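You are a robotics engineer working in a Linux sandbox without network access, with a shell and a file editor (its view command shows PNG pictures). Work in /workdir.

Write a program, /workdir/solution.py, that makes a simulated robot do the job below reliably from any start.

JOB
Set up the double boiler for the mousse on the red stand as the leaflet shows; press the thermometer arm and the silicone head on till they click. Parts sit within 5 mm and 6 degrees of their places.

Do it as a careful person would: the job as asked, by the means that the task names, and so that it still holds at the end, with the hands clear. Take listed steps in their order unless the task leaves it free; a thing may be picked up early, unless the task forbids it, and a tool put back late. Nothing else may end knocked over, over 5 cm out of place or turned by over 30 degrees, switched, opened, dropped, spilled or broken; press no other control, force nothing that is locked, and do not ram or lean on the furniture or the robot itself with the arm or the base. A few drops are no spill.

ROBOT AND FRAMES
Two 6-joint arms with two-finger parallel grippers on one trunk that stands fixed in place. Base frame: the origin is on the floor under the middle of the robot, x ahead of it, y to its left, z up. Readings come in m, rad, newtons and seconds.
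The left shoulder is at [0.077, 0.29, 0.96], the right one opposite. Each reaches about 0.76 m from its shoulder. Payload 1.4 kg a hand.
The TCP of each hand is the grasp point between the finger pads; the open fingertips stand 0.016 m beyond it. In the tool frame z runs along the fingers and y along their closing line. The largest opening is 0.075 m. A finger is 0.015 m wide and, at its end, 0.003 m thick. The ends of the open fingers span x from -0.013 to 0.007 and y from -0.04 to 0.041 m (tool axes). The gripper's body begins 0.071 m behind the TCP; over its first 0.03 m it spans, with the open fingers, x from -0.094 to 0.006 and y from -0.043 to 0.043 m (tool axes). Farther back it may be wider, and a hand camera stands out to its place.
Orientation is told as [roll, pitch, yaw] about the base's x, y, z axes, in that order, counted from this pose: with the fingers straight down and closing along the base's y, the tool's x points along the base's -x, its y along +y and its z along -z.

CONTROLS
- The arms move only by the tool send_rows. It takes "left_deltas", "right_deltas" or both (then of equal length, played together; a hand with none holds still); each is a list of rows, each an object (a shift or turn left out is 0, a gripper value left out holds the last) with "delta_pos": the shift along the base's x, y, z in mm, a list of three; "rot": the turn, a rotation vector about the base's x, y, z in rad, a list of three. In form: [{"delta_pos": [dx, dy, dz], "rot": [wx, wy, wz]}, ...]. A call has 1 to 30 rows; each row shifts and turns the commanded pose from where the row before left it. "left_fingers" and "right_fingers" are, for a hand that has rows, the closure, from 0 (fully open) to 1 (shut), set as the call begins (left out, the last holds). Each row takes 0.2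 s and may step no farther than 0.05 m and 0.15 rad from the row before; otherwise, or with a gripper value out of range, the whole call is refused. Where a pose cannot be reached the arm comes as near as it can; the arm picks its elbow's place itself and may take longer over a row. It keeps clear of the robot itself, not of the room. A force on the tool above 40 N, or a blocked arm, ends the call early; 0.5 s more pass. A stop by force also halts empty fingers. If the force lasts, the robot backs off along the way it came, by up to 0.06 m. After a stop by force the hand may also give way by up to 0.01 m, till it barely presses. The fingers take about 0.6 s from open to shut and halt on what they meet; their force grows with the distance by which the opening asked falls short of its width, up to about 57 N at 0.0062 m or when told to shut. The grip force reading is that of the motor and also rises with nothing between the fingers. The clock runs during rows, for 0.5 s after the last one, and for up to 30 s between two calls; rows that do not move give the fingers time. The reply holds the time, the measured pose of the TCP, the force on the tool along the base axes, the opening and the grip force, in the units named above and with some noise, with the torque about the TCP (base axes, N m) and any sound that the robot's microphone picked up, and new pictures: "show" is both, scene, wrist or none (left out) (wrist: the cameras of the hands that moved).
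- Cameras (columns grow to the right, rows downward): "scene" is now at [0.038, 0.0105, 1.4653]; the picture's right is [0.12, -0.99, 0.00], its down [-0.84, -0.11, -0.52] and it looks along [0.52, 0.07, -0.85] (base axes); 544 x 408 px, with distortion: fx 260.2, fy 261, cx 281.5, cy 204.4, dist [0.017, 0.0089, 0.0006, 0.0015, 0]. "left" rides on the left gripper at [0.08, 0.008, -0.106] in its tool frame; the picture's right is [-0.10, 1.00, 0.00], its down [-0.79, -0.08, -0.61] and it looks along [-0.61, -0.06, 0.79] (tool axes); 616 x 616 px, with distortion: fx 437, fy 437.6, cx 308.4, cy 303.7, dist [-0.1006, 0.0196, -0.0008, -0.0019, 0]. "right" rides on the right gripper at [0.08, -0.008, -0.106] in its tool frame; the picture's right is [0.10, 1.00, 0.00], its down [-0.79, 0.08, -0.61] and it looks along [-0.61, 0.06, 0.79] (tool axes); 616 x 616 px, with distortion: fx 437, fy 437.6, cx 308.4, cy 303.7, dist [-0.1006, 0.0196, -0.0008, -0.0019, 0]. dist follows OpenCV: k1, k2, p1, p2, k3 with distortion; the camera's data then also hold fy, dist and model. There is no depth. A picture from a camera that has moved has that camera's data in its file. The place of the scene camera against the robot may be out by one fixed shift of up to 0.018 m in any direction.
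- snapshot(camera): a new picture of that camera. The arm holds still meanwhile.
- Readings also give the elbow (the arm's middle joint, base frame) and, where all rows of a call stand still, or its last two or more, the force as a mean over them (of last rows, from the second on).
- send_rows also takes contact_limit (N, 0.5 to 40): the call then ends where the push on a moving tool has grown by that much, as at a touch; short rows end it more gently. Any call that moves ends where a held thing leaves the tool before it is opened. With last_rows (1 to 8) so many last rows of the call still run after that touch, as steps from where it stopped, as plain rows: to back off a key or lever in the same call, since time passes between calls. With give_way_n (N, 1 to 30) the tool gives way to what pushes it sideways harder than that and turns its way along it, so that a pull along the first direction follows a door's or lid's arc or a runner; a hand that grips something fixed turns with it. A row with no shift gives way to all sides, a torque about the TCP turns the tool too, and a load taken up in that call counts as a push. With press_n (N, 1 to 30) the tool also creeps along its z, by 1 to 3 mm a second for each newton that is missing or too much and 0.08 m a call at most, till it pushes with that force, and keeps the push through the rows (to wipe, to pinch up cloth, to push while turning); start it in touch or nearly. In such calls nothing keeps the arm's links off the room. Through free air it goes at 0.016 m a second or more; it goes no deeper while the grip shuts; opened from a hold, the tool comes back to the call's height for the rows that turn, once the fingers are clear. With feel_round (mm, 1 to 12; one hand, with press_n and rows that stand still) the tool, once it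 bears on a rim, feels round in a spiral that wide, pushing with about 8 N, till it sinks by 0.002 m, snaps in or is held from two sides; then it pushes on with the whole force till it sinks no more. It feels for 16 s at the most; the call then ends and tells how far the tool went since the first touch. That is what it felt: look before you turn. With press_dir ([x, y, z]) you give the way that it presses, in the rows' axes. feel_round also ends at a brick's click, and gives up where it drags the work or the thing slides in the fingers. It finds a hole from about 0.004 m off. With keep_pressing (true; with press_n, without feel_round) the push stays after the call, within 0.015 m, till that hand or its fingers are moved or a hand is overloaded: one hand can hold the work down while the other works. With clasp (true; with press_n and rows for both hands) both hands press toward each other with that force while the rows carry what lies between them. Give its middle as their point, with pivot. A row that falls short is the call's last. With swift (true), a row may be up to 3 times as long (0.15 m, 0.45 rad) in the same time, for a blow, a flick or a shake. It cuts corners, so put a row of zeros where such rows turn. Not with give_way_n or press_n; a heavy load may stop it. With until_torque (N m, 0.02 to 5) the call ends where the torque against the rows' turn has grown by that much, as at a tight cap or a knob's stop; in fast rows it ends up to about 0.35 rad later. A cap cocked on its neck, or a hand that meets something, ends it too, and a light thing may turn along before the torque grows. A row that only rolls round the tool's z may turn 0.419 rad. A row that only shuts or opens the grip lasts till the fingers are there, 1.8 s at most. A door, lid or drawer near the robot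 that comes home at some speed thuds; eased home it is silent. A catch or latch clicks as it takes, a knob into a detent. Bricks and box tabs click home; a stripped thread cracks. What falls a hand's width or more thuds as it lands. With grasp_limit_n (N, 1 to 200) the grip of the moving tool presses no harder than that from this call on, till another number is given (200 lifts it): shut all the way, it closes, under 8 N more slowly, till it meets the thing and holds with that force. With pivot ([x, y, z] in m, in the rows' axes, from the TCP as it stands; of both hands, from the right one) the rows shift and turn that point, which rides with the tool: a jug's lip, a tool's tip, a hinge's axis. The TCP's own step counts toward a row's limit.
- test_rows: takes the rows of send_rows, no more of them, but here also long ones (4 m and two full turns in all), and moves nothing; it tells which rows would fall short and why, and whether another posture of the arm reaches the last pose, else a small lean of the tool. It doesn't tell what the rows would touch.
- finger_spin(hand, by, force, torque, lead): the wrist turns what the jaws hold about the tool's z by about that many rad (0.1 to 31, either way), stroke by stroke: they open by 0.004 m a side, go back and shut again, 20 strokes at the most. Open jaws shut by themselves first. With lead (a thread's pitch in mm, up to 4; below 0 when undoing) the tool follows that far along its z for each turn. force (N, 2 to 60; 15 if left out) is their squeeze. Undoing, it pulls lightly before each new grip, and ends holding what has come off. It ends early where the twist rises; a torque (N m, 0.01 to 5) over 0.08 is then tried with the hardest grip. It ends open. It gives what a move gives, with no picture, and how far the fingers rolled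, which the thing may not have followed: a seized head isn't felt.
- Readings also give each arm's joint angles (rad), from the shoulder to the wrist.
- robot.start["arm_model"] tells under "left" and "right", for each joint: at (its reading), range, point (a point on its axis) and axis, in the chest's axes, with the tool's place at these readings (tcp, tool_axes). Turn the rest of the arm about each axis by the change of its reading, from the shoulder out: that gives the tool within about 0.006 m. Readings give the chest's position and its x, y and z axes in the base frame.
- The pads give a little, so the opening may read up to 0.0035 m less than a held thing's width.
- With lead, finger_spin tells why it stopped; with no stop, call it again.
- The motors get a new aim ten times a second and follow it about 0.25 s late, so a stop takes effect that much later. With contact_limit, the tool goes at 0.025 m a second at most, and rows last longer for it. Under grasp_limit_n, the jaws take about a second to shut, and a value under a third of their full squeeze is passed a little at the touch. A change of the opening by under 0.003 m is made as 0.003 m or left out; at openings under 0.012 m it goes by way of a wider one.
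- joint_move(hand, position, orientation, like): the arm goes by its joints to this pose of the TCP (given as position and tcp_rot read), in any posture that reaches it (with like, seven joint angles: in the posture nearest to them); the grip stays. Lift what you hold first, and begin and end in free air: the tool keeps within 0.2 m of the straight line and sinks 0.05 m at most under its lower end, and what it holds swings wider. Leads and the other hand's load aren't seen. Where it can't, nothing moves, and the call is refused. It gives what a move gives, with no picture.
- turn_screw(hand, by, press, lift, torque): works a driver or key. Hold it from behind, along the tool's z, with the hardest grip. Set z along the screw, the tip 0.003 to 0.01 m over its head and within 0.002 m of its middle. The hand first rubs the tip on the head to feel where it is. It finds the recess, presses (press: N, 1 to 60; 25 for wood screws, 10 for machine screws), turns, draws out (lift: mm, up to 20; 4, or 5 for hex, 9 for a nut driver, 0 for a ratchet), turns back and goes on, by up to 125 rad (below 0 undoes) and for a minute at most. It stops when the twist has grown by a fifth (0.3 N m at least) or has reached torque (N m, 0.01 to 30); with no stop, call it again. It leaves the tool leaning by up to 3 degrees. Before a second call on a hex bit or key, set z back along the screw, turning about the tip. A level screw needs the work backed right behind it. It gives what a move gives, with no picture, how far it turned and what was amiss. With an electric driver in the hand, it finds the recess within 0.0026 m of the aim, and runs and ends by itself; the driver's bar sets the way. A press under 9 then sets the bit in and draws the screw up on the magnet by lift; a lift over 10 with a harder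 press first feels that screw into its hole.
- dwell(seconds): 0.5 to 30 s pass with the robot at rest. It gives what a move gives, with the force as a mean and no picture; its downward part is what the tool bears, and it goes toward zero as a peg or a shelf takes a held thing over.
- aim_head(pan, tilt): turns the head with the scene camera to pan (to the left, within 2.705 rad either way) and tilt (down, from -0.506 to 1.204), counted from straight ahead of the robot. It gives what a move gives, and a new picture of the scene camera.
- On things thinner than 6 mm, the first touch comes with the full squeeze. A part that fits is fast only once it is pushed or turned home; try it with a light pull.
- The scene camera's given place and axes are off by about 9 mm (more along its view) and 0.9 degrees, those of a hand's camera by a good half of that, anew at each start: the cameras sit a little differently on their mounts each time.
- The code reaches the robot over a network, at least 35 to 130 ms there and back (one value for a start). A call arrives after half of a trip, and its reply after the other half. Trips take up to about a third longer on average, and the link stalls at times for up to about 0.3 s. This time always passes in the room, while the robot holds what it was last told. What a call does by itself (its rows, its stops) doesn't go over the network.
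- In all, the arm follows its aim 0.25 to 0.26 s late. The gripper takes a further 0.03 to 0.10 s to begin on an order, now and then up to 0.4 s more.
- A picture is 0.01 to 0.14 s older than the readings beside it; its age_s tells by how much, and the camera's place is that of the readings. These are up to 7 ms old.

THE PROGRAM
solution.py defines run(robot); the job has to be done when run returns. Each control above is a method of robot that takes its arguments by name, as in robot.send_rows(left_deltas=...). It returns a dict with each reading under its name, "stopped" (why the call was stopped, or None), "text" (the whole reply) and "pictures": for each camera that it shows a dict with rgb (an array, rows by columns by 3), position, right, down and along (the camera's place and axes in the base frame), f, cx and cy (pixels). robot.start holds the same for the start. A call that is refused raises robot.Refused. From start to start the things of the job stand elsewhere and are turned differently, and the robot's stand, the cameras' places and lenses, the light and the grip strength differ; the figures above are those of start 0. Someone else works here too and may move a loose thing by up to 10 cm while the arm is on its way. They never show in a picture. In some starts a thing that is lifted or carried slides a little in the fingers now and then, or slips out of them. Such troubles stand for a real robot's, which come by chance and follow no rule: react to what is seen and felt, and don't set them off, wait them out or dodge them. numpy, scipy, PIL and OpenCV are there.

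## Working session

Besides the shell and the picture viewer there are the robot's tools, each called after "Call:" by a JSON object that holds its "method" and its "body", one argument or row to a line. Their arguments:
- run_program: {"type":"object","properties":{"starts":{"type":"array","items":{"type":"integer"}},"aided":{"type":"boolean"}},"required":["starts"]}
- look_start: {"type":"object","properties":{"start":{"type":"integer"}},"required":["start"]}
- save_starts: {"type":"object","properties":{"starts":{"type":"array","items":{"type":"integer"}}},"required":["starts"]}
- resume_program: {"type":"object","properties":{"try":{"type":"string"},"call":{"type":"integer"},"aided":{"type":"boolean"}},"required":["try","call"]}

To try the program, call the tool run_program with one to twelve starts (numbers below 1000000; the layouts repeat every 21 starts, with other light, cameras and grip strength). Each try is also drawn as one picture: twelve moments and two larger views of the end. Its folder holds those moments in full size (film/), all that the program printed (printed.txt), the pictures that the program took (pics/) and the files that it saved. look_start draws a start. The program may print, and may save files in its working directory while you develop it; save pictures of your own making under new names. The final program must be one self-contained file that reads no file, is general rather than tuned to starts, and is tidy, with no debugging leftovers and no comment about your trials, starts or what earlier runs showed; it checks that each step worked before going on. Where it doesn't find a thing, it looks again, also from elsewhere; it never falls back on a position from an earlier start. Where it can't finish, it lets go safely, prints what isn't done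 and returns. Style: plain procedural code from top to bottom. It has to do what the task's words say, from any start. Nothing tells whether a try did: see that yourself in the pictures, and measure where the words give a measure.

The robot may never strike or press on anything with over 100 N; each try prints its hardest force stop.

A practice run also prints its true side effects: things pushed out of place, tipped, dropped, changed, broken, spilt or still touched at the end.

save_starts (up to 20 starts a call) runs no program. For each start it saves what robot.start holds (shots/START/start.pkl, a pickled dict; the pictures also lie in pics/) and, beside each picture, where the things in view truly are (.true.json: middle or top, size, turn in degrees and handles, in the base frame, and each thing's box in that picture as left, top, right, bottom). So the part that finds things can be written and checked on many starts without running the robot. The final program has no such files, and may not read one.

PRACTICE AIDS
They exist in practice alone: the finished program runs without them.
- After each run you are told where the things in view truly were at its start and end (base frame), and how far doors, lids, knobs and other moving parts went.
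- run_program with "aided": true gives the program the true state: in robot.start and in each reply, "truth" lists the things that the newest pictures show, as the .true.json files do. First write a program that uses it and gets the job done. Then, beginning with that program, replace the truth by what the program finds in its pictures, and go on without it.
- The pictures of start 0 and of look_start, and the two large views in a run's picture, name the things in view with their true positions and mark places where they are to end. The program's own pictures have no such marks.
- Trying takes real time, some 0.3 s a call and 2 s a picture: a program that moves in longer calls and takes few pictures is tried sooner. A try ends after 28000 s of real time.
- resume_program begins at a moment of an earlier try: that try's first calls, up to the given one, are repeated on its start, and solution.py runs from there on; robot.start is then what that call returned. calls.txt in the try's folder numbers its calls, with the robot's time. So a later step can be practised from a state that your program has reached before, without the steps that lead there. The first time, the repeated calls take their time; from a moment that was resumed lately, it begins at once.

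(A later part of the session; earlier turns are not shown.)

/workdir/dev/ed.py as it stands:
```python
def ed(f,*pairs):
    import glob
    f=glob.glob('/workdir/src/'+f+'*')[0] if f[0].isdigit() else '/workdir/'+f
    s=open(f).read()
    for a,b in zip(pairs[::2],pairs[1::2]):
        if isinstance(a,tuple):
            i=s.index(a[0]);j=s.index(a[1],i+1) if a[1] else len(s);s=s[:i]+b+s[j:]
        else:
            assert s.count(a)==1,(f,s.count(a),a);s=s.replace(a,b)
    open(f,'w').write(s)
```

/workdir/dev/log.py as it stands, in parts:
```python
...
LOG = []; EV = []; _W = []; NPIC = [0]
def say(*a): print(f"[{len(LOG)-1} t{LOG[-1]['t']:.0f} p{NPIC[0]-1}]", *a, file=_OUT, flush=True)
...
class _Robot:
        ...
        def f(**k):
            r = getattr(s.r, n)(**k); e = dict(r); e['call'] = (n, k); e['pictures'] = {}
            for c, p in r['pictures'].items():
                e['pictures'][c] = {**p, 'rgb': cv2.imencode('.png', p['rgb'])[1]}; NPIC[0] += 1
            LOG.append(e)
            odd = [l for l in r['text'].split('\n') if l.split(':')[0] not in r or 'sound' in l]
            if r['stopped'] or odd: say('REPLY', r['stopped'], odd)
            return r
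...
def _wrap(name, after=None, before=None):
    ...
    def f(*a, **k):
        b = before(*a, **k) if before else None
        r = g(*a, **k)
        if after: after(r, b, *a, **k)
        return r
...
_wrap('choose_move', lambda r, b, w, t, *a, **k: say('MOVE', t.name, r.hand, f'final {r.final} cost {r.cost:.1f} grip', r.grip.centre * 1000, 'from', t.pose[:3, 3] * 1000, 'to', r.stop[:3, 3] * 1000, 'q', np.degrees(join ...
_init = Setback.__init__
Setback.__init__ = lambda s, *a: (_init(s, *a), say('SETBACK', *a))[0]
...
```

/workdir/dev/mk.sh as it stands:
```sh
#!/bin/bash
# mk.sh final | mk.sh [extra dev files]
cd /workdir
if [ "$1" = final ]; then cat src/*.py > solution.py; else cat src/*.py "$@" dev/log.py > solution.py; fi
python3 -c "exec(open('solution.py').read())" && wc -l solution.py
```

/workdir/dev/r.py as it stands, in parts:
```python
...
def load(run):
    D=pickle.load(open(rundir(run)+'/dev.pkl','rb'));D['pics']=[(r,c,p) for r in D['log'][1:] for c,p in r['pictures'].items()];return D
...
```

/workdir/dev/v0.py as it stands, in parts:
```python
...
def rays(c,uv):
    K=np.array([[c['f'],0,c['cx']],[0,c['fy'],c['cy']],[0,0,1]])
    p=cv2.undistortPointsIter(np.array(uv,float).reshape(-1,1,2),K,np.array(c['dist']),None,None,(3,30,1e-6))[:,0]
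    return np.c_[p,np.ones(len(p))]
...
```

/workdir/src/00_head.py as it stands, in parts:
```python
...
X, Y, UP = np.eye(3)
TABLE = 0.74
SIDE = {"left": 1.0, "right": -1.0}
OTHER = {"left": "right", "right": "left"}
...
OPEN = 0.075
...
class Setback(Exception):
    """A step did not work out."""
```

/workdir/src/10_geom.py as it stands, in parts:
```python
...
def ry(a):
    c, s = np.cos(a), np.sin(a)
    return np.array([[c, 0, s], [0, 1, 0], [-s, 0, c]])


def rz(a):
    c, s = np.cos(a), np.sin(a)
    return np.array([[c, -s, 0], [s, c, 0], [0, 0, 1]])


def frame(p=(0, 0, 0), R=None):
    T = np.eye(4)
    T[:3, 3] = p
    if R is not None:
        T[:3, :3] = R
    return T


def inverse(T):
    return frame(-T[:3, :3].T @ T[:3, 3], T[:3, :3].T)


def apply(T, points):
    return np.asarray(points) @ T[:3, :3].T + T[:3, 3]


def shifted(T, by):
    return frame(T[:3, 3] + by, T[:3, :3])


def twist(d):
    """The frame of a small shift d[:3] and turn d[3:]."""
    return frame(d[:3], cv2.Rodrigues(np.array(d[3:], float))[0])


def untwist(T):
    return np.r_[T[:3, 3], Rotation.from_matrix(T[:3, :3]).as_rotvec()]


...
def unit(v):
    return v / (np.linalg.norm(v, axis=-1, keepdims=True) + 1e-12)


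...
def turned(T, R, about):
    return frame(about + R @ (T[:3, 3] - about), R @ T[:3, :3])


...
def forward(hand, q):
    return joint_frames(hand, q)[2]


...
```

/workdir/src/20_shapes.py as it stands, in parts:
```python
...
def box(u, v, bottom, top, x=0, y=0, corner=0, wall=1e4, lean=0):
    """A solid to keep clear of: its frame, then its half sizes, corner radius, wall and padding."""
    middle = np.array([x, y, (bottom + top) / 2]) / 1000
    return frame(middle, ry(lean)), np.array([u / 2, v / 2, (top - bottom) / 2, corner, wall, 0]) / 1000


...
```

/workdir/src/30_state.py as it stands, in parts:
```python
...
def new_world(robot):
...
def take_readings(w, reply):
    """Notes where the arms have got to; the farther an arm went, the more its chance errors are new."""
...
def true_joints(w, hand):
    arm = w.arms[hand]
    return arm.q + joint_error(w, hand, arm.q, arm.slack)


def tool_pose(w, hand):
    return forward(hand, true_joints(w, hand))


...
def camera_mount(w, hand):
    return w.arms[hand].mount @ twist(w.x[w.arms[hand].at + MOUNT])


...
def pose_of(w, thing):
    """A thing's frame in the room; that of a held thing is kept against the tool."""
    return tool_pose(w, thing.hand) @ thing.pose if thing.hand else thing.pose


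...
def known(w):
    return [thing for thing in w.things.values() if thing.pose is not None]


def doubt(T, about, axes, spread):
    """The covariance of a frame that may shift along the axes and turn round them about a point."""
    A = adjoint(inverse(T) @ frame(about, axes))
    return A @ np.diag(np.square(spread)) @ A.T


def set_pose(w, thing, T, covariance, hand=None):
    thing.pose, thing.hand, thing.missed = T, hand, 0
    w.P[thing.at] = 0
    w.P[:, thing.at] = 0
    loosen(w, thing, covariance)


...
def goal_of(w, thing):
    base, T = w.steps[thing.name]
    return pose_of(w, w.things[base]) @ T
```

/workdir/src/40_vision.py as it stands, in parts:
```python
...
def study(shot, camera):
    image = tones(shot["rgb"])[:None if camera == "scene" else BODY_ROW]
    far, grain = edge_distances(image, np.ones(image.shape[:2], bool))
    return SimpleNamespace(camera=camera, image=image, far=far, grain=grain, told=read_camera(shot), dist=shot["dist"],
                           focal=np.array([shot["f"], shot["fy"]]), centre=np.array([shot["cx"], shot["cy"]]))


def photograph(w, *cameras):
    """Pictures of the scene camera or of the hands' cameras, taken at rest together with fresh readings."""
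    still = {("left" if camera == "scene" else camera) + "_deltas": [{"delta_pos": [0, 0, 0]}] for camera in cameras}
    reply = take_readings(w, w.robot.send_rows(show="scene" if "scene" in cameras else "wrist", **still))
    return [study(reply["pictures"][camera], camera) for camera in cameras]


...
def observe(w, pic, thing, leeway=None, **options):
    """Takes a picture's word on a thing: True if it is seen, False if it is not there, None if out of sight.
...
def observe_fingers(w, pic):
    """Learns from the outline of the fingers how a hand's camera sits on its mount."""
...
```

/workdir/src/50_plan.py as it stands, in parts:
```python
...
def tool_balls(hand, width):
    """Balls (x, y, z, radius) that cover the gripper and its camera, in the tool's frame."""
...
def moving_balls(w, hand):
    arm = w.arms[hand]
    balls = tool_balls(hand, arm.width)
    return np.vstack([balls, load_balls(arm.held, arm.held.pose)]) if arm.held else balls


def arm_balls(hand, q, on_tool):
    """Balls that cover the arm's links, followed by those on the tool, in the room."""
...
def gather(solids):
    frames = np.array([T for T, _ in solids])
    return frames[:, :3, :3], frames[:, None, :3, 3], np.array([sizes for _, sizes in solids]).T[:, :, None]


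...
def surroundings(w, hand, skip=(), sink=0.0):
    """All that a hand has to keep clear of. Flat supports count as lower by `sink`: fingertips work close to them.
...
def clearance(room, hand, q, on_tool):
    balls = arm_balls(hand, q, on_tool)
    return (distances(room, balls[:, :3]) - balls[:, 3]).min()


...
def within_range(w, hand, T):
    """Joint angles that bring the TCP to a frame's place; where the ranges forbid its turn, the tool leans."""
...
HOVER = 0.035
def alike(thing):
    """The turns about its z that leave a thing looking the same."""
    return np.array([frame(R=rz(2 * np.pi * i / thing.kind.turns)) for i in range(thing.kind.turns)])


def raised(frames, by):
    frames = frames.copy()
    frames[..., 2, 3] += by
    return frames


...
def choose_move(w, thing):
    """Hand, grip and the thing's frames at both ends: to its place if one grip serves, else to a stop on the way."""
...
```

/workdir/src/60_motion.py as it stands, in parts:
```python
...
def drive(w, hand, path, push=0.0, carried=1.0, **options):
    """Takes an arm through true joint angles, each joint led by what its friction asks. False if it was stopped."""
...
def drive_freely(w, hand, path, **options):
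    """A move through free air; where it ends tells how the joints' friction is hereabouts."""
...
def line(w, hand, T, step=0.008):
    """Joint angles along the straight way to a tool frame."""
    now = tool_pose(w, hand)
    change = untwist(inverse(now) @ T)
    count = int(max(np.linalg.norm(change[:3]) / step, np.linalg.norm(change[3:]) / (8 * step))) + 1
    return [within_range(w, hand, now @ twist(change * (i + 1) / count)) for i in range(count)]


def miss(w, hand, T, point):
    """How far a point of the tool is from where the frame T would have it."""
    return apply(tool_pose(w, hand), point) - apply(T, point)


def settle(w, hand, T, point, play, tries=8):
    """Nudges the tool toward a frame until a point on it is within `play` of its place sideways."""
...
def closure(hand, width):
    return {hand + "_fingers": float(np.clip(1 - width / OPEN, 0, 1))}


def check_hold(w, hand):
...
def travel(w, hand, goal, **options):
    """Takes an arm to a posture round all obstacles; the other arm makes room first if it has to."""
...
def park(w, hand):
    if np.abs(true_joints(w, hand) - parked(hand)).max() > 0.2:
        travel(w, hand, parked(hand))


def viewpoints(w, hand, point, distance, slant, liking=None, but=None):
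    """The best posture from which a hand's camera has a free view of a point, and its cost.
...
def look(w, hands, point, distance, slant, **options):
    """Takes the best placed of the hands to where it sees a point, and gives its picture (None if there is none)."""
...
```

```bash
cd /workdir/dev && python3 r.py 12_0 "[0,5,6,7,8,13,14,15,16]" 3 560 raw; cat tab.py mont.py
```

```text
import json,collections
def truth(s):
    T={}
    for c in ['scene','left','right']:
        for t in json.load(open(f'/workdir/shots/{s}/pics/000_{c}.true.json'))['things']:
            T[(t['name'],tuple(t['centre']))]=t
    return list(T.values())
if __name__=='__main__':
    D=collections.defaultdict(list)
    for s in range(23):
        for t in truth(s): D[t['name']].append((s,t))
    for n,l in D.items():
        print(n, set(tuple(t['size']) for s,t in l))
        print('   '+' | '.join(f"{s}:{int(t['centre'][0]*1000)},{int(t['centre'][1]*1000)},{int(t['centre'][2]*1000)} y{int(t.get('yaw',0))}"+(f" t{t['tilt']}" if t.get('tilt') else '') for s,t in l))
import sys,pickle,cv2,numpy as np,glob
def pics(run):
    L=pickle.load(open(glob.glob('/workdir/runs/%03d_start%s/log.pkl'%(int(str(run).split('_')[0]),(str(run).split('_')+['*'])[1]))[0],'rb'))
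    return [(r,c,p) for r in L for c,p in r['pictures'].items()]
def grid(ims,n,name='/workdir/dev/v.jpg',scale=1):
    H=max(m.shape[0] for m in ims);W=max(m.shape[1] for m in ims)
    ims=[cv2.copyMakeBorder(m,0,H-m.shape[0],0,W-m.shape[1],0) for m in ims]
    while len(ims)%n: ims.append(ims[0]*0)
    g=np.vstack([np.hstack(ims[i:i+n]) for i in range(0,len(ims),n)])
    if scale!=1: g=cv2.resize(g,None,fx=scale,fy=scale,interpolation=cv2.INTER_AREA if scale<1 else cv2.INTER_CUBIC)
    cv2.imwrite(name,g[:,:,::-1],[1,92])
if __name__=='__main__':
    P=pics(sys.argv[1]);ims=[]
    for i in eval(sys.argv[2]):
        r,c,p=P[i];m=np.ascontiguousarray(p['rgb'] if c=='scene' else p['rgb'][::-1,::-1])
        m=(255*(m/255.)**0.7).astype('uint8')
        cv2.putText(m,f"{i} {c} {r.get('tag','')}",(5,25),0,0.7,(255,255,0),2);ims.append(m)
    grid(ims,int(sys.argv[3]),scale=float(sys.argv[4]) if len(sys.argv)>4 else 1,name=sys.argv[5] if len(sys.argv)>5 else '/workdir/dev/v.jpg');print(len(P))
```

View /workdir/dev/v.jpg

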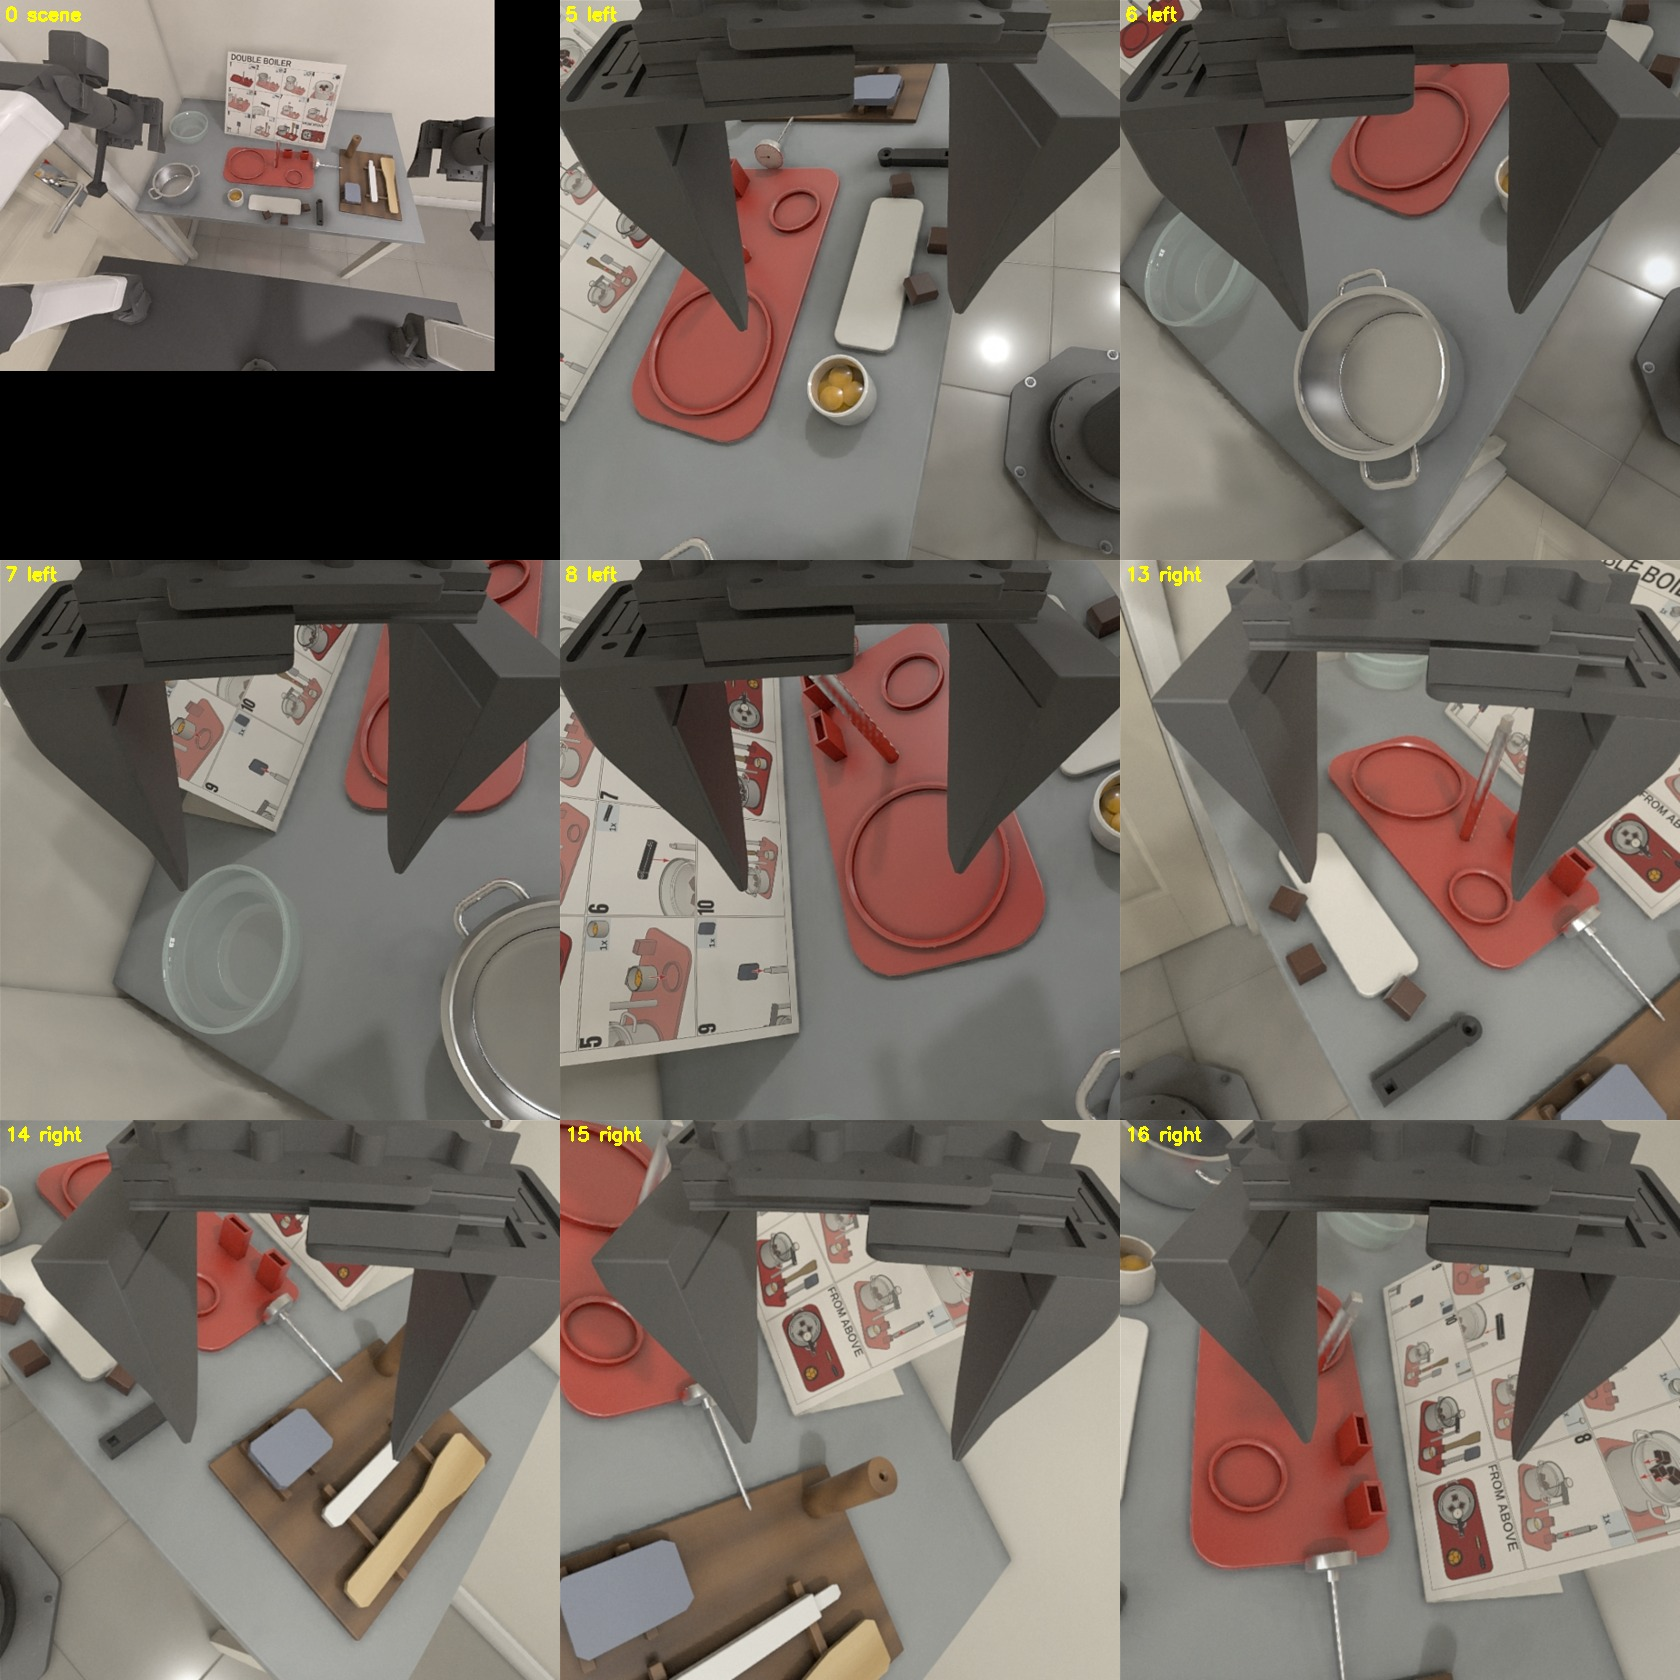

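```bash
cd /workdir && cat > src/80_skills.py <<'EOF'
# ---------------------------------------------------------------- picking and placing

def opening(w, hand, thing, T, grip):
    """The opening that shares the free room fairly between the thing and its neighbours."""
    room, q = surroundings(w, hand, [thing.name], sink=0.015), within_range(w, hand, T)
    widths = np.minimum(grip.width + np.array([0.006, 0.009, 0.012, 0.016, 0.02, 0.026]), OPEN)
    return float(max(widths, key=lambda b: min((b - grip.width) / 2, 1.5 * clearance(room, hand, q, tool_balls(hand, b)))))


def way_out(w, hand, T, width):
    """The direction in which the open hand comes clear best from a grip."""
    room, balls = surroundings(w, hand, sink=0.008), tool_balls(hand, width)

    def crowding(way):
        gaps = [clearance(room, hand, within_range(w, hand, shifted(T, d * way)), balls) for d in (0.01, 0.02, HOVER, 0.05)]
        return np.exp(-np.array(gaps) / 0.006).sum()

    return min([UP, unit(UP - T[:3, 2]), -T[:3, 2]], key=crowding)


def work_fingers(w, hand, width, force):
    rows = [{"delta_pos": [0, 0, 0]}] * 6
    take_readings(w, w.robot.send_rows(**{hand + "_deltas": rows}, **closure(hand, width), grasp_limit_n=force))


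def release(w, hand, thing, grip):
    """Takes all push off the arm, opens the fingers and draws the hand clear."""
    arm = w.arms[hand]
    drive(w, hand, [true_joints(w, hand)] * 2, carried=0)
    if arm.held:
        pose, arm.held = pose_of(w, thing), None
        set_pose(w, thing, pose, doubt(pose, pose[:3, 3], np.eye(3), [0.002] * 3 + [0.03] * 3))
    T = tool_pose(w, hand)
    width = opening(w, hand, thing, T, grip)
    work_fingers(w, hand, width, 200)
    drive_freely(w, hand, line(w, hand, shifted(T, 0.05 * way_out(w, hand, T, width)), 0.005))


def pick(w, thing, move):
    """Goes over a thing, looks at it twice on the way down, grips it and lifts it."""
    hand, grip = move.hand, move.grip
    arm = w.arms[hand]
    park(w, OTHER[hand])
    planned = T = thing.pose @ move.pick_turn @ grip.tool
    width = opening(w, hand, thing, T, grip)
    way = way_out(w, hand, T, width)
    for height, fingers in [(0.09, OPEN), (HOVER, max(width, 0.04))]:
        travel(w, hand, over(w, hand, T, way, height, tool_balls(hand, fingers)), **closure(hand, fingers))
        if watch(w, photograph(w, hand), thing) is False:
            thing.missed = True
            raise Setback(f"the {thing.name} is not where it was")
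        T = thing.pose @ move.pick_turn @ grip.tool
        if np.linalg.norm(untwist(inverse(planned) @ T) * [1, 1, 1, 0.06, 0.06, 0.06]) > 0.015:
            raise Setback(f"the {thing.name} lies differently")
    settle(w, hand, shifted(T, HOVER * way), FINGERTIP, 0.0015)
    drive_freely(w, hand, line(w, hand, shifted(T, 0.005 * way), 0.005), **closure(hand, width))
    settle(w, hand, shifted(T, 0.004 * way), FINGERTIP, 0.001, tries=3)
    drive(w, hand, line(w, hand, T, 0.002))
    if miss(w, hand, T, FINGERTIP)[2] > 0.001:
        drive(w, hand, line(w, hand, shifted(T, -0.001 * UP), 0.002), push=0.5)
    if np.linalg.norm(miss(w, hand, T, FINGERTIP)) < 0.006:
        work_fingers(w, hand, 0, thing.kind.squeeze)
    if not max(grip.width - 0.007, 0.0003) < arm.width < grip.width + 0.005:
        release(w, hand, thing, grip)
        thing.missed = True
        raise Setback(f"the fingers did not get hold of the {thing.name}")
    off = untwist(inverse(tool_pose(w, hand)) @ T) * [1, 0, 1, 0, 1, 0]
    pose = twist(off) @ inverse(grip.tool)
    set_pose(w, thing, pose, doubt(pose, FINGERTIP, np.eye(3), [0.0015, 0.0007, 0.0015, 0.03, 0.03, 0.03]), hand)
    arm.held, arm.grip, arm.hold_width, arm.origin = thing, grip, arm.width, T @ inverse(grip.tool)
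    rise = HOVER + thing.kind.lead * (np.linalg.norm(place_error(w, thing)[:2]) < 0.02)
    drive_freely(w, hand, line(w, hand, shifted(tool_pose(w, hand), rise * UP)))
    check_hold(w, hand)
    watch(w, photograph(w, hand), thing)


def second_view(w, hand, point, directions, but):
    """Takes a hand to where it sees a point from the side, if it can from another side than it did before."""
    def liking(rays, q):
        return sum(2.5 * (unit(rays[:, :2]) @ unit(d[:2])) ** 2 for d in directions[-2:]) - 1.5 * rays[:, 2]

    for distance, slant in [((0.19, 0.26), (0.6, 1.25)), ((0.22, 0.4), (0.3, 1.4))]:
        q = viewpoints(w, hand, point, distance, slant, liking, but)[0]
        if q is not None:
            travel(w, hand, q, **closure(hand, OPEN))
            directions.append(point - (tool_pose(w, hand) @ camera_mount(w, hand))[:3, 3])
            return


def line_up(w, thing, place, directions):
    """Brings a held thing just over its place, as seen from its own hand and from two sides by the other one."""
    hand, kind = thing.hand, thing.kind
    base, seen = w.things[w.steps[thing.name][0]], 0
    for i in range(6):
        if i < 2 or not seen:
            second_view(w, OTHER[hand], apply(place(), (kind.lead + 0.012) * UP), directions, base.name)
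        seen += bool(watch(w, photograph(w, "left", "right"), thing, base))
        check_hold(w, hand)
        T = raised(place(), kind.lead + (0.006 if seen else 0.02)) @ inverse(thing.pose)
        off = miss(w, hand, T, thing.pose[:3, 3])
        if i and seen and np.linalg.norm(off[:2]) < kind.play * (1 + i / 4) and off[2] < 0.005:
            return
        settle(w, hand, T, thing.pose[:3, 3], kind.play)
    if not seen:
        raise Setback(f"the {thing.name} is not seen in the fingers")


def sink(w, thing, place, height, push):
    """Lowers a held thing to a height over a place, leaning on it if it stays above; gives the height reached."""
    hand = thing.hand
    path = line(w, hand, raised(place, height) @ inverse(thing.pose), 0.004)
    drive(w, hand, path)
    if height == 0 or (pose_of(w, thing) - place)[2, 3] > height + 0.003:
        drive(w, hand, path[-1:] * 3, push=np.linspace(push / 3, push, 3), carried=0.5)
    check_hold(w, hand)
    return (pose_of(w, thing) - place)[2, 3]


def press_home(w, hand, T, most):
    """Pushes down harder and harder until a click is heard, and eases off again."""
    q, force, w.heard = within_range(w, hand, T), 3, ""
    while force < most and "click" not in w.heard:
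        if not drive(w, hand, [q] * 3, push=force + np.array([1.7, 3.3, 5]), carried=0):
            return "click" in w.heard
        force += 5
    drive(w, hand, [true_joints(w, hand)] * 5, push=np.linspace(force, 0, 5), carried=0)
    return "click" in w.heard


def lay_down(w, thing, place):
    hand = thing.hand
    arm = w.arms[hand]
    travel(w, hand, over(w, hand, place @ inverse(thing.pose), UP, 0.025, moving_balls(w, hand)))
    watch(w, photograph(w, hand), thing)
    settle(w, hand, raised(place, 0.012) @ inverse(thing.pose), FINGERTIP, 0.002)
    sink(w, thing, place, 0, 1.5)
    release(w, hand, thing, arm.grip)


def put_in(w, thing, move):
    """Carries a held thing to its place, puts it in, presses it home if it has to click, and lets go."""
    def place():
        return goal_of(w, thing) @ move.put_turn

    hand, kind, directions = thing.hand, thing.kind, []
    arm = w.arms[hand]
    travel(w, hand, over(w, hand, place() @ inverse(thing.pose), UP, kind.lead + 0.025, moving_balls(w, hand)))
    arm.bound = [within_range(w, hand, place() @ inverse(thing.pose))]
    for _ in range(4):
        line_up(w, thing, place, directions)
        w.heard = ""
        if sink(w, thing, place(), max(kind.lead - 0.01, 0), 3) < max(kind.lead - 0.004, 0.004):
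            break
        drive(w, hand, line(w, hand, shifted(tool_pose(w, hand), 0.012 * UP), 0.004))
    else:
        raise Setback(f"the {thing.name} does not go in")
    if kind.lead > 0.01:
        sink(w, thing, place(), 0, min(kind.press, 4))
    if kind.clicks:
        thing.clicked = "click" in w.heard or press_home(w, hand, place() @ inverse(thing.pose), kind.press)
    release(w, hand, thing, arm.grip)
    arm.bound = []
    watch(w, photograph(w, "left", "right"), thing, w.things[w.steps[thing.name][0]])


EOF
cat > src/70_find.py <<'EOF'
# ---------------------------------------------------------------- finding the things

def middle_of(w, thing):
    return apply(pose_of(w, thing), thing.kind.middle)


def leeway_of(w, thing):
    """How far a thing may have slid in the fingers, or been nudged where it lies."""
    if thing.hand:
        return doubt(thing.pose, FINGERTIP, np.eye(3), [0.004, 0.0007, 0.004, 0.05, 0.1, 0.04])
    return doubt(thing.pose, middle_of(w, thing), np.eye(3), [0.008, 0.008, 0.002, 0.03, 0.03, 0.1])


def watch(w, pics, thing, *beside):
    """Follows a thing in pictures, with the boards and the things beside it as landmarks. None if out of sight."""
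    answers = []
    for pic in pics:
        for name in dict.fromkeys(["stand", "rest", "platter"] + [other.name for other in beside]):
            if w.things[name].pose is not None and name != thing.name:
                observe(w, pic, w.things[name], least=0.1 if name == "stand" else 0.3)
        answers.append(observe(w, pic, thing, leeway_of(w, thing), least=0.2))
    return True if True in answers else False if False in answers else None


def survey(w):
    pass


EOF
cat > src/90_run.py <<'EOF'
# ---------------------------------------------------------------- the job

def run(robot):
    pass
EOF
cd dev && python3 - <<'EOF'
from ed import ed
ed('00','OPEN = 0.075\n','OPEN = 0.075\nFINGERTIP = 0.012 * UP\n')
ed('30','width=OPEN, held=None, grip=None)','width=OPEN, held=None, bound=[])','placed=False, missed=0)','placed=False, clicked=False, missed=False)',
 'T, hand, 0\n','T, hand, False\n',
 '''    return pose_of(w, w.things[base]) @ T
''','''    return pose_of(w, w.things[base]) @ T


def place_error(w, thing):
    """Shift and turn of a part against its place."""
    errors = [untwist(T) for T in inverse(goal_of(w, thing)) @ pose_of(w, thing) @ alike(thing)]
    return min(errors, key=lambda error: np.linalg.norm(error[3:]))
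''')
ed('50',('    q = true_joints(w, other)\n    solids +=','def clearance'),'''    for q in [true_joints(w, other)] + w.arms[other].bound:
        solids += [(frame(ball[:3]), np.array([0, 0, 0, 0, 10, ball[3] + 0.015]))
                   for ball in arm_balls(other, q, tool_balls(other, OPEN)[:7])]
        T, sizes = box(125, 140, -110, 28, -44)
        solids.append((forward(other, q) @ T, sizes))
    return gather(solids)


''','def route(w, hand, goal):','''def over(w, hand, T, way, height, balls):
    """A posture that has the tool off a frame by a height, or by less if that is out of reach or too close."""
    room = surroundings(w, hand)
    while True:
        q = within_range(w, hand, shifted(T, height * way))
        height -= 0.01
        if height < HOVER or w.arms[hand].held or clearance(room, hand, q, balls) > 0.012:
            return q


def route(w, hand, goal):''')
EOF
cat > t7.py <<'EOF'
_NAME={'pot stand':'stand','small steel pot':'pot','small glass bowl':'bowl','yolk cup':'cup','chocolate chunk':'chunk','thermometer arm':'thermometer arm','dial thermometer':'thermometer','spatula handle':'spatula handle','silicone head':'silicone head','beech spatula':'beech spatula','utensil rest':'rest','chocolate platter':'platter','double boiler leaflet':'leaflet'}
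def _truepose(k,t):
    y=np.radians(t['yaw']);R=rz(y+np.pi/2);mid=np.array([0,0,t['size'][2]/2])
    if k in('spatula handle','silicone head','beech spatula'): R=R@ry(np.radians(t['tilt']))
    if k=='thermometer arm': mid[1]=.0385
    if k=='thermometer': R=rz(y)@ry(np.radians(t.get('tilt',0)))
    return frame(t['centre']-R@mid,R)
def survey(w):
    robot=w.robot
    for hand in SIDE:
        observe_fingers(w, study(robot.start["pictures"][hand], hand))
    for hand in SIDE:
        park(w, hand)
    scene = pic = photograph(w, "scene")[0]
    for t in LOG[-1]['truth']:
        if t['name'] in ('pot stand','double boiler leaflet'):
            T=frame([*t['centre'][:2],TABLE],rz(np.radians(t['yaw']+90)))
            set_pose(w,w.things[t['name'].split()[-1]],T,np.diag([.008,.008,.0005,.001,.001,.03])**2)
    stand=w.things['stand'];S0=stand.pose.copy();TR=LOG[-1]['truth']
    observe(w,pic,stand)
    for hand in SIDE:
        been=[]
        for i in range(4):
            liking=(lambda rays,q: -1.5*np.minimum(np.linalg.norm(q[:,None]-np.array(been),axis=2).min(1),2)) if been else None
            pic=look(w,[hand],apply(stand.pose,[0,0,.03]),(.3,.42),(.2,1.0) if been else (.2,.6),liking=liking)
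            been.append(w.arms[hand].q)
            if pic:
                if i==0: observe_fingers(w,pic)
                observe(w,pic,stand,tries=4)
        park(w,hand)
    n=0
    for t in TR:
        k=_NAME.get(t['name'])
        if k=='chunk': n+=1;k=f'chunk {n}'
        if k and k!='stand':
            th=w.things[k];T=stand.pose@inverse(S0)@_truepose(k,t)
            set_pose(w,th,T,doubt(T,apply(T,th.kind.middle),np.eye(3),[.003,.003,.001]+[.15 if k[:5]=='chunk' and t.get('tilt') else .01]*2+[.05]))
    for hand in SIDE:
        for x,y in [(-.15,.11),(-.15,.34),(.1,.34),(.1,.15)]:
            pic=look(w,[hand],apply(stand.pose,[x,y*SIDE[hand],0]),(.36,.42),(0,.7),liking=lambda rays,q: 6*rays[:,2]+.5*q[:,5]**2)
            if pic:
                for th in known(w):
                    if th.name=='thermometer' and not getattr(w,'got',0):
                        T0=th.pose;best=(0,T0)
                        for a in range(24):
                            th.pose=turned(T0,rz(a*np.pi/12),apply(T0,th.kind.middle));f=_plain_sighting(w,pic,th,leeway_of(w,th),least=.6)
                            if f and f.match>best[0]: best=(f.match,th.pose)
                        th.pose=best[1];w.got=best[0]>.6
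                    if th.name!='leaflet': observe(w,pic,th,leeway_of(w,th) if th.name=='thermometer' else None,least=.4)
        park(w,hand)
    w.surveyed=True;P=np.vstack([apply(t.pose,t.kind.points) for t in known(w)]);w.left_limit=max(.42,P[:,1].max()+.02);w.table=ConvexHull(P[:,:2]).equations
_plain_sighting=sighting
def run(robot):
    w = new_world(robot)
    survey(w)
    for name in ONLY or w.steps:
        thing=w.things[name]
        for attempt in range(3):
            try:
                move=choose_move(w,thing)
                pick(w,thing,move)
                if move.final:
                    put_in(w,thing,move)
                    e=place_error(w,thing);say('PLACED',name,e[:3]*1000,np.degrees(e[3:]),thing.clicked)
                    break
                lay_down(w,thing,move.stop)
            except Setback:
                for h,a in w.arms.items():
                    a.bound=[]
                    if a.held:
                        try: lay_down(w,a.held,a.origin)
                        except Setback: return
    for h in SIDE: park(w,h)
    photograph(w,'scene')
ONLY=None
EOF
python3 - <<'EOF'
from ed import ed
ed('dev/log.py',"_init = Setback","""_wrap('sink', lambda r, b, w, t, place, h, push, **k: say(f'   sink to {h*1000:.0f} push {push}:', untwist(inverse(place) @ pose_of(w, t)) * [1000, 1000, 1000, 57.3, 57.3, 57.3], 'F', LOG[-1][t.hand + '_contact_force']))
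_wrap('work_fingers', lambda r, b, w, h, width, *a: say(f'   fingers {h} {width*1000:.0f} -> {w.arms[h].width*1000:.1f}', LOG[-1][h + '_grasp_force']))
_wrap('press_home', lambda r, b, w, h, *a, **k: say('   press', r, [(round(e[h + '_position'][2] * 1000, 1), round(e[h + '_contact_force'][2])) for e in LOG[b - 1:]]), lambda *a, **k: len(LOG))
_init = Setback""")
EOF
./mk.sh dev/t7.py; python3 -c "
import json;print(json.load(open('/workdir/shots/1/pics/000_scene.true.json'))['things'][:3])"
```

```text
1534 solution.py
[{'name': 'pot stand', 'centre': [0.466, -0.052, 0.821], 'size': [0.34, 0.17, 0.163], 'yaw': -91.0, 'tilt': 0, 'foot_top_z': [0.74, 0.903], 'box': [239, 181, 350, 238]}, {'name': 'small steel pot', 'centre': [0.364, 0.303, 0.776], 'size': [0.187, 0.139, 0.072], 'yaw': 79.0, 'tilt': 0, 'foot_top_z': [0.74, 0.812], 'box': [131, 213, 199, 267]}, {'name': 'small glass bowl', 'centre': [0.582, 0.264, 0.773], 'size': [0.153, 0.153, 0.066], 'yaw': -170.0, 'tilt': 0, 'foot_top_z': [0.74, 0.806], 'box': [166, 155, 194, 195]}]
```

Call:
{"method": "run_program", "body": {
  "starts": [1,2],
  "aided": true
}}

```text
start 1: the program ran to its end; ended at 593 s after 320 calls; force stops 0; side effects: none; picture: runs/013_start1/film.png
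truly, at the start (base frame, m): pot stand middle [0.466, -0.052, 0.821], turned -91.0 degrees; small steel pot middle [0.364, 0.303, 0.776], turned 79.0 degrees; small glass bowl middle [0.582, 0.264, 0.773], turned -170.0 degrees; chocolate chunk middle [0.32, -0.027, 0.756], turned -162.0 degrees; chocolate chunk middle [0.311, 0.055, 0.752], turned -115.0 degrees; chocolate chunk middle [0.33, -0.189, 0.748], turned 83.0 degrees; yolk cup middle [0.316, 0.132, 0.761], turned 33.0 degrees; beech spatula middle [0.413, -0.462, 0.763], turned -84.0 degrees; spatula handle middle [0.41, -0.402, 0.764], turned -84.0 degrees; dial thermometer middle [0.543, -0.322, 0.755], turned -178.0 degrees; silicone head middle [0.337, -0.339, 0.765], turned -84.0 degrees; thermometer arm middle [0.434, -0.328, 0.755], turned -174.0 degrees; chocolate platter middle [0.323, -0.05, 0.744], turned -90.0 degrees; utensil rest middle [0.415, -0.393, 0.793], turned -84.0 degrees; door lever middle [0.139, 0.472, 1.021], turned to -0.0 degrees (shut 0.0, open 40.0)
truly, at the end (base frame, m): pot stand middle [0.466, -0.052, 0.821], turned -91.0 degrees; small steel pot middle [0.469, 0.03, 0.784], turned -91.0 degrees; small glass bowl middle [0.578, 0.253, 0.773], turned -169.0 degrees; chocolate chunk middle [0.478, 0.024, 0.76], turned -125.0 degrees; chocolate chunk middle [0.443, 0.015, 0.76], turned -123.0 degrees; chocolate chunk middle [0.457, 0.058, 0.76], turned 89.0 degrees; yolk cup middle [0.424, -0.149, 0.769], turned 17.0 degrees; beech spatula middle [0.518, -0.119, 0.863], turned -91.0 degrees; spatula handle middle [0.515, -0.184, 0.837], turned -91.0 degrees; dial thermometer middle [0.544, -0.322, 0.755], turned -178.0 degrees; silicone head middle [0.51, -0.185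, 0.946], turned -91.0 degrees; thermometer arm middle [0.467, -0.041, 0.897], turned -91.0 degrees; door lever middle [0.139, 0.472, 1.021], turned to -0.0 degrees (shut 0.0, open 40.0); utensil rest middle [0.415, -0.393, 0.793], turned -84.0 degrees; chocolate platter middle [0.322, -0.05, 0.744], turned -89.0 degrees
truly, parts that move: door lever turns from 0 (shut) to 40 (open) degrees: -0 at the start, -0 to -0 on the way, -0 at the end

start 2: the program ran to its end; ended at 633 s after 349 calls; force stops 0; side effects: none; picture: runs/013_start2/film.png
truly, at the start (base frame, m): pot stand middle [0.472, -0.023, 0.821], turned -91.0 degrees; small steel pot middle [0.321, 0.339, 0.776], turned 77.0 degrees; small glass bowl middle [0.719, 0.347, 0.773], turned -140.0 degrees; chocolate chunk middle [0.32, -0.16, 0.748], turned -144.0 degrees; chocolate chunk middle [0.31, 0.037, 0.756], turned -100.0 degrees; chocolate chunk middle [0.289, -0.047, 0.753], turned 15.0 degrees; yolk cup middle [0.307, 0.159, 0.761], turned 128.0 degrees; beech spatula middle [0.417, -0.402, 0.763], turned -91.0 degrees; spatula handle middle [0.422, -0.342, 0.764], turned -91.0 degrees; dial thermometer middle [0.466, -0.252, 0.755], turned 140.0 degrees; silicone head middle [0.357, -0.27, 0.765], turned -91.0 degrees; thermometer arm middle [0.661, -0.327, 0.747], turned -137.0 degrees; chocolate platter middle [0.321, -0.009, 0.744], turned -79.0 degrees; utensil rest middle [0.428, -0.334, 0.793], turned -91.0 degrees; door lever middle [0.139, 0.522, 1.021], turned to -0.0 degrees (shut 0.0, open 40.0)
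truly, at the end (base frame, m): pot stand middle [0.472, -0.023, 0.821], turned -91.0 degrees; small steel pot middle [0.474, 0.06, 0.784], turned -91.0 degrees; small glass bowl middle [0.473, 0.061, 0.815], turned -131.0 degrees; chocolate chunk middle [0.493, 0.048, 0.795], turned -121.0 degrees; chocolate chunk middle [0.449, 0.049, 0.795], turned 30.0 degrees; chocolate chunk middle [0.471, 0.084, 0.795], turned 1.0 degrees; yolk cup middle [0.429, -0.119, 0.769], turned 89.0 degrees; beech spatula middle [0.523, -0.091, 0.863], turned -92.0 degrees; spatula handle middle [0.525, -0.155, 0.837], turned -91.0 degrees; dial thermometer middle [0.472, 0.026, 0.867], turned 172.0 degrees; silicone head middle [0.531, -0.155, 0.946], turned -89.0 degrees; thermometer arm middle [0.472, -0.011, 0.897], turned -90.0 degrees; door lever middle [0.139, 0.522, 1.021], turned to -0.0 degrees (shut 0.0, open 40.0); utensil rest middle [0.428, -0.334, 0.793], turned -91.0 degrees; chocolate platter middle [0.321, -0.009, 0.744], turned -79.0 degrees
truly, parts that move: door lever turns from 0 (shut) to 40 (open) degrees: -0 at the start, -0 to -0 on the way, -0 at the end
```

```bash
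cd /workdir; grep -v "see \|settle" runs/013_start2/trace.txt | cut -c1-230
```

```text
[0 t0 p-1] fingers left True [-2.9 -1.6 -4.9 -0.7 -4.8 -0.9]
[0 t0 p-1] fingers right True [ 0.6 -3.8 -1.9  3.3  0.5  2.6]
[5 t12 p1] fingers left True [-2.7 -1.6 -4.9 -0.4 -6.  -1.1]
[14 t33 p5] fingers right True [ 0.6 -3.7 -1.8  4.   0.6  3. ]
[39 t88 p16] MOVE pot left final True cost 0.7 grip [64.  0. 62.] from [317.8 340.9 741.4] to [473.5  66.1 746. ] q [ -7.  22. 119.  36.  99.  70.] [ 35.  40.  89.  46.  82. -55.]
[49 t103 p18]    fingers left 0 -> 8.3 50.2
[60 t124 p25]    sink to 0 push 3: [ 0.3  0.1  1.6 -0.2 -0.1 -0.3] F [2.9, -2.9, 4.8]
[62 t127 p25]    fingers left 30 -> 30.4 0.1
[64 t131 p27] PLACED pot [0.2 1.3 3.7] [0.3 0.  0.4] False
[64 t131 p27] MOVE bowl left final True cost 1.5 grip [73.  0. 58.] from [712.6 360.5 739.9] to [472.8  67.8 782.8] q [ -2.  62.  60.  15.  75. -15.] [ 43.  31. 106.   2. 110.  21.]
[74 t148 p29]    fingers left 0 -> 4.6 49.7
[81 t162 p34]    sink to 28 push 3: [ 1.1  0.2 29.2 -0.1 -0.2 -0.2] F [-0.1, -0.7, -0.1]
[83 t166 p34]    sink to 0 push 3: [ 0.5 -0.3  0.9 -0.  -0.3  0.2] F [-3.1, 1.1, 6.0]
[85 t170 p34]    fingers left 30 -> 30.4 0.0
[87 t173 p36] PLACED bowl [ 0.5 -0.6  1.2] [ 0.4 -0.3  0.6] False
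[87 t173 p36] MOVE chunk 1 left final True cost 3.3 grip [0. 0. 5.] from [ 323.9 -156.   739.5] to [493.7  54.8 783.2] q [61. 51. 85. 14. 94.  7.] [29. 41. 94. 16. 90. -0.]
[97 t191 p38]    fingers left 0 -> 25.1 11.4
[106 t206 p43]    sink to 0 push 3: [ 1.9  0.   3.6  0.1 -0.5 -0.1] F [0.1, -1.2, 6.5]
[108 t210 p43]    fingers left 46 -> 46.2 0.0
[110 t213 p45] PLACED chunk 1 [0.1 2.7 4.6] [ 0.7  0.1 -0.1] False
[110 t213 p45] MOVE chunk 2 left final True cost 3.2 grip [0. 0. 5.] from [309.3  41.4 747.8] to [451.9  55.  783.1] q [ 45.  32. 115.  24.  78. -53.] [ 32.  48.  77.  48. 103.  62.]
[118 t229 p47]    fingers left 0 -> 25.4 12.4
[128 t247 p54]    sink to 0 push 3: [ 0.7 -0.7  3.2  0.  -0.1  0. ] F [1.1, -0.6, 7.7]
[130 t250 p54]    fingers left 38 -> 38.3 0.2
[132 t254 p56] PLACED chunk 2 [0.4 0.5 4.3] [ 0.1  0.  -0. ] False
[132 t254 p56] MOVE chunk 3 left final True cost 3.4 grip [0. 0. 5.] from [291.4 -42.8 744.8] to [472.4  91.1 782.9] q [ 59.  38. 106.  18.  93. -17.] [ 26.  48.  77.  49.  76. -63.]
[134 t261 p57] SETBACK the chunk 3 is not where it was
[134 t261 p57] MOVE chunk 3 left final True cost 3.4 grip [0. 0. 5.] from [291.4 -42.8 744.8] to [472.4  91.1 782.9] q [ 59.  38. 106.  18.  93. -17.] [ 26.  48.  77.  49.  76. -63.]
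[145 t277 p59]    fingers left 0 -> 25.7 11.7
[156 t295 p66]    sink to 0 push 3: [ 1.3  2.1  2.6  0.4 -0.2  0. ] F [5.3, -3.4, 6.9]
[158 t298 p66]    fingers left 35 -> 34.7 0.0
[160 t302 p68] PLACED chunk 3 [ 1.5 -1.1  2.9] [-0.2 -0.3  0. ] False
[160 t302 p68] MOVE cup right final True cost 1.6 grip [ 0.  0. 29.] from [304.5 162.9 740. ] to [ 432.7 -112.9  746.3] q [62. 53. 77. 25. 87. -7.] [ 26.  33. 113.  10.  88.  -4.]
[172 t326 p70]    fingers right 0 -> 51.8 19.7
[180 t342 p75]    sink to 0 push 3: [ 0.5 -0.5  1.4 -0.   0.  -0. ] F [-3.9, -0.8, 3.3]
[182 t345 p75]    fingers right 75 -> 74.6 0.1
[184 t348 p77] PLACED cup [-0.6 -0.   1.3] [ 0.2 -0.2 -0.1] False
[184 t348 p77] MOVE thermometer arm right final True cost 4.5 grip [0. 1. 7.] from [ 640.8 -344.2  739. ] to [473.4 -42.8 889.1] q [-12.  65.  63.  23.  54. -47.] [ 21.  36.  80.  45.  49. -61.]
[195 t367 p79]    fingers right 0 -> 17.2 50.3
[207 t386 p84]    sink to 4 push 3: [ 1.9  1.7 11.3  0.5 -0.5  0.1] F [1.3, -1.0, 9.0]
[213 t395 p88]    sink to 4 push 3: [-0.  -0.1  0.6 -0.1  0.4 -0.1] F [-0.4, -0.5, 9.7]
[215 t397 p88]    sink to 0 push 4: [ 0.3 -0.2  0.3  0.   0.1 -0. ] F [3.1, 0.8, 4.0]
[221 t404 p88]    press False [(902.6, 4), (901.8, 9), (900.7, 9), (900.1, 13), (898.6, 17), (895.7, 24), (901.9, 2)]
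[223 t408 p88]    fingers right 44 -> 43.9 0.0
[225 t411 p90] PLACED thermometer arm [ 0.1 -0.5  0.1] [-0.4 -0.   0.1] False
[225 t411 p90] MOVE thermometer right final True cost 2.2 grip [  0.   0. 109.] from [ 435.6 -289.9  749.1] to [472.8  31.2 803.5] q [ 19.  57.  70.  50. 100. -32.] [ 24.  34. 113. -40.  34. -14.]
[239 t434 p92]    fingers right 0 -> 38.6 28.8
[247 t449 p97]    sink to 89 push 3: [ 1.7 -0.4 82.  -0.4 -0.6  0. ] F [0.9, 0.6, 1.8]
[249 t455 p97]    sink to 0 push 1: [-1.8  0.5  3.3  0.5  0.6  0.3] F [-0.7, -2.5, 5.0]
[251 t458 p97]    fingers right 65 -> 64.7 0.1
[253 t462 p99] PLACED thermometer [0.8 0.4 4.2] [ 1.7 -0.7  0.3] False
[253 t462 p99] MOVE spatula handle right final True cost 3.3 grip [  0.   0. 120.] from [ 340.4 -336.3  764.4] to [ 525.7 -147.4  746. ] q [-4. 54. 73. 58. 90. -5.] [ 27.  36. 139. -80. 117.   3.]
[264 t480 p101]    fingers right 0 -> 18.8 50.5
[283 t511 p112]    sink to 33 push 3: [ 0.2 -0.  33.8 -0.  -0.1  0. ] F [0.8, -0.1, 2.7]
[285 t515 p112]    sink to 0 push 4: [-0.6  0.4 -1.1  0.1 -0.2  0.3] F [2.2, 0.5, 4.8]
[287 t518 p112]    fingers right 46 -> 45.9 0.0
[289 t522 p114] PLACED spatula handle [0.3 0.1 0.2] [0.  0.2 0.4] False
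[289 t522 p114] MOVE silicone head right final True cost 2.6 grip [ 0.  0. 26.] from [ 323.7 -265.7  766. ] to [ 526.8 -147.3  894.6] q [ 5. 47. 93. 60. 88.  5.] [ 26.  15. 129. -32. 113.   9.]
[299 t542 p116]    fingers right 0 -> 46.9 49.9
[307 t556 p121]    sink to 18 push 3: [-0.4  2.4 18.5  0.3 -0.2  0.4] F [0.4, 1.2, 3.2]
[309 t559 p121]    sink to 0 push 4: [ 5.4  3.4 13.9  1.1 -2.5  0.1] F [-2.1, 0.0, 9.3]
[310 t560 p121] REPLY stopped in row 3 (right hand): the arm was blocked; the commanded pose is now the measured one []
[310 t560 p121]    press False [(932.7, 9), (928.7, 2)]
[312 t563 p121]    fingers right 75 -> 74.9 0.0
[314 t567 p123] PLACED silicone head [ 5.9  0.6 10. ] [0.1 1.4 0.6] False
[314 t567 p123] MOVE beech spatula right final True cost 3.0 grip [  0.   0. 212.] from [ 310.8 -396.9  762.5] to [525.1 -82.5 745.8] q [-11.  61.  59.  56.  89. -11.] [ 38.  29. 133. -77. 127.  -4.]
[327 t588 p125]    fingers right 0 -> 46.5 49.9
[340 t613 p130]    sink to 33 push 3: [-0.5 -0.1 31.8 -0.   0.2 -0.1] F [1.0, 0.4, 1.9]
[342 t617 p130]    sink to 0 push 4: [-0.8 -0.7 -1.5 -0.2  0.3 -0. ] F [-2.9, -2.4, 4.2]
[344 t620 p130]    fingers right 64 -> 63.4 0.1
[346 t624 p132] PLACED beech spatula [ 0.4 -0.3 -0.5] [ 0.1 -0.1 -0.5] False
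[349 t633 p133] END cpu 41
```

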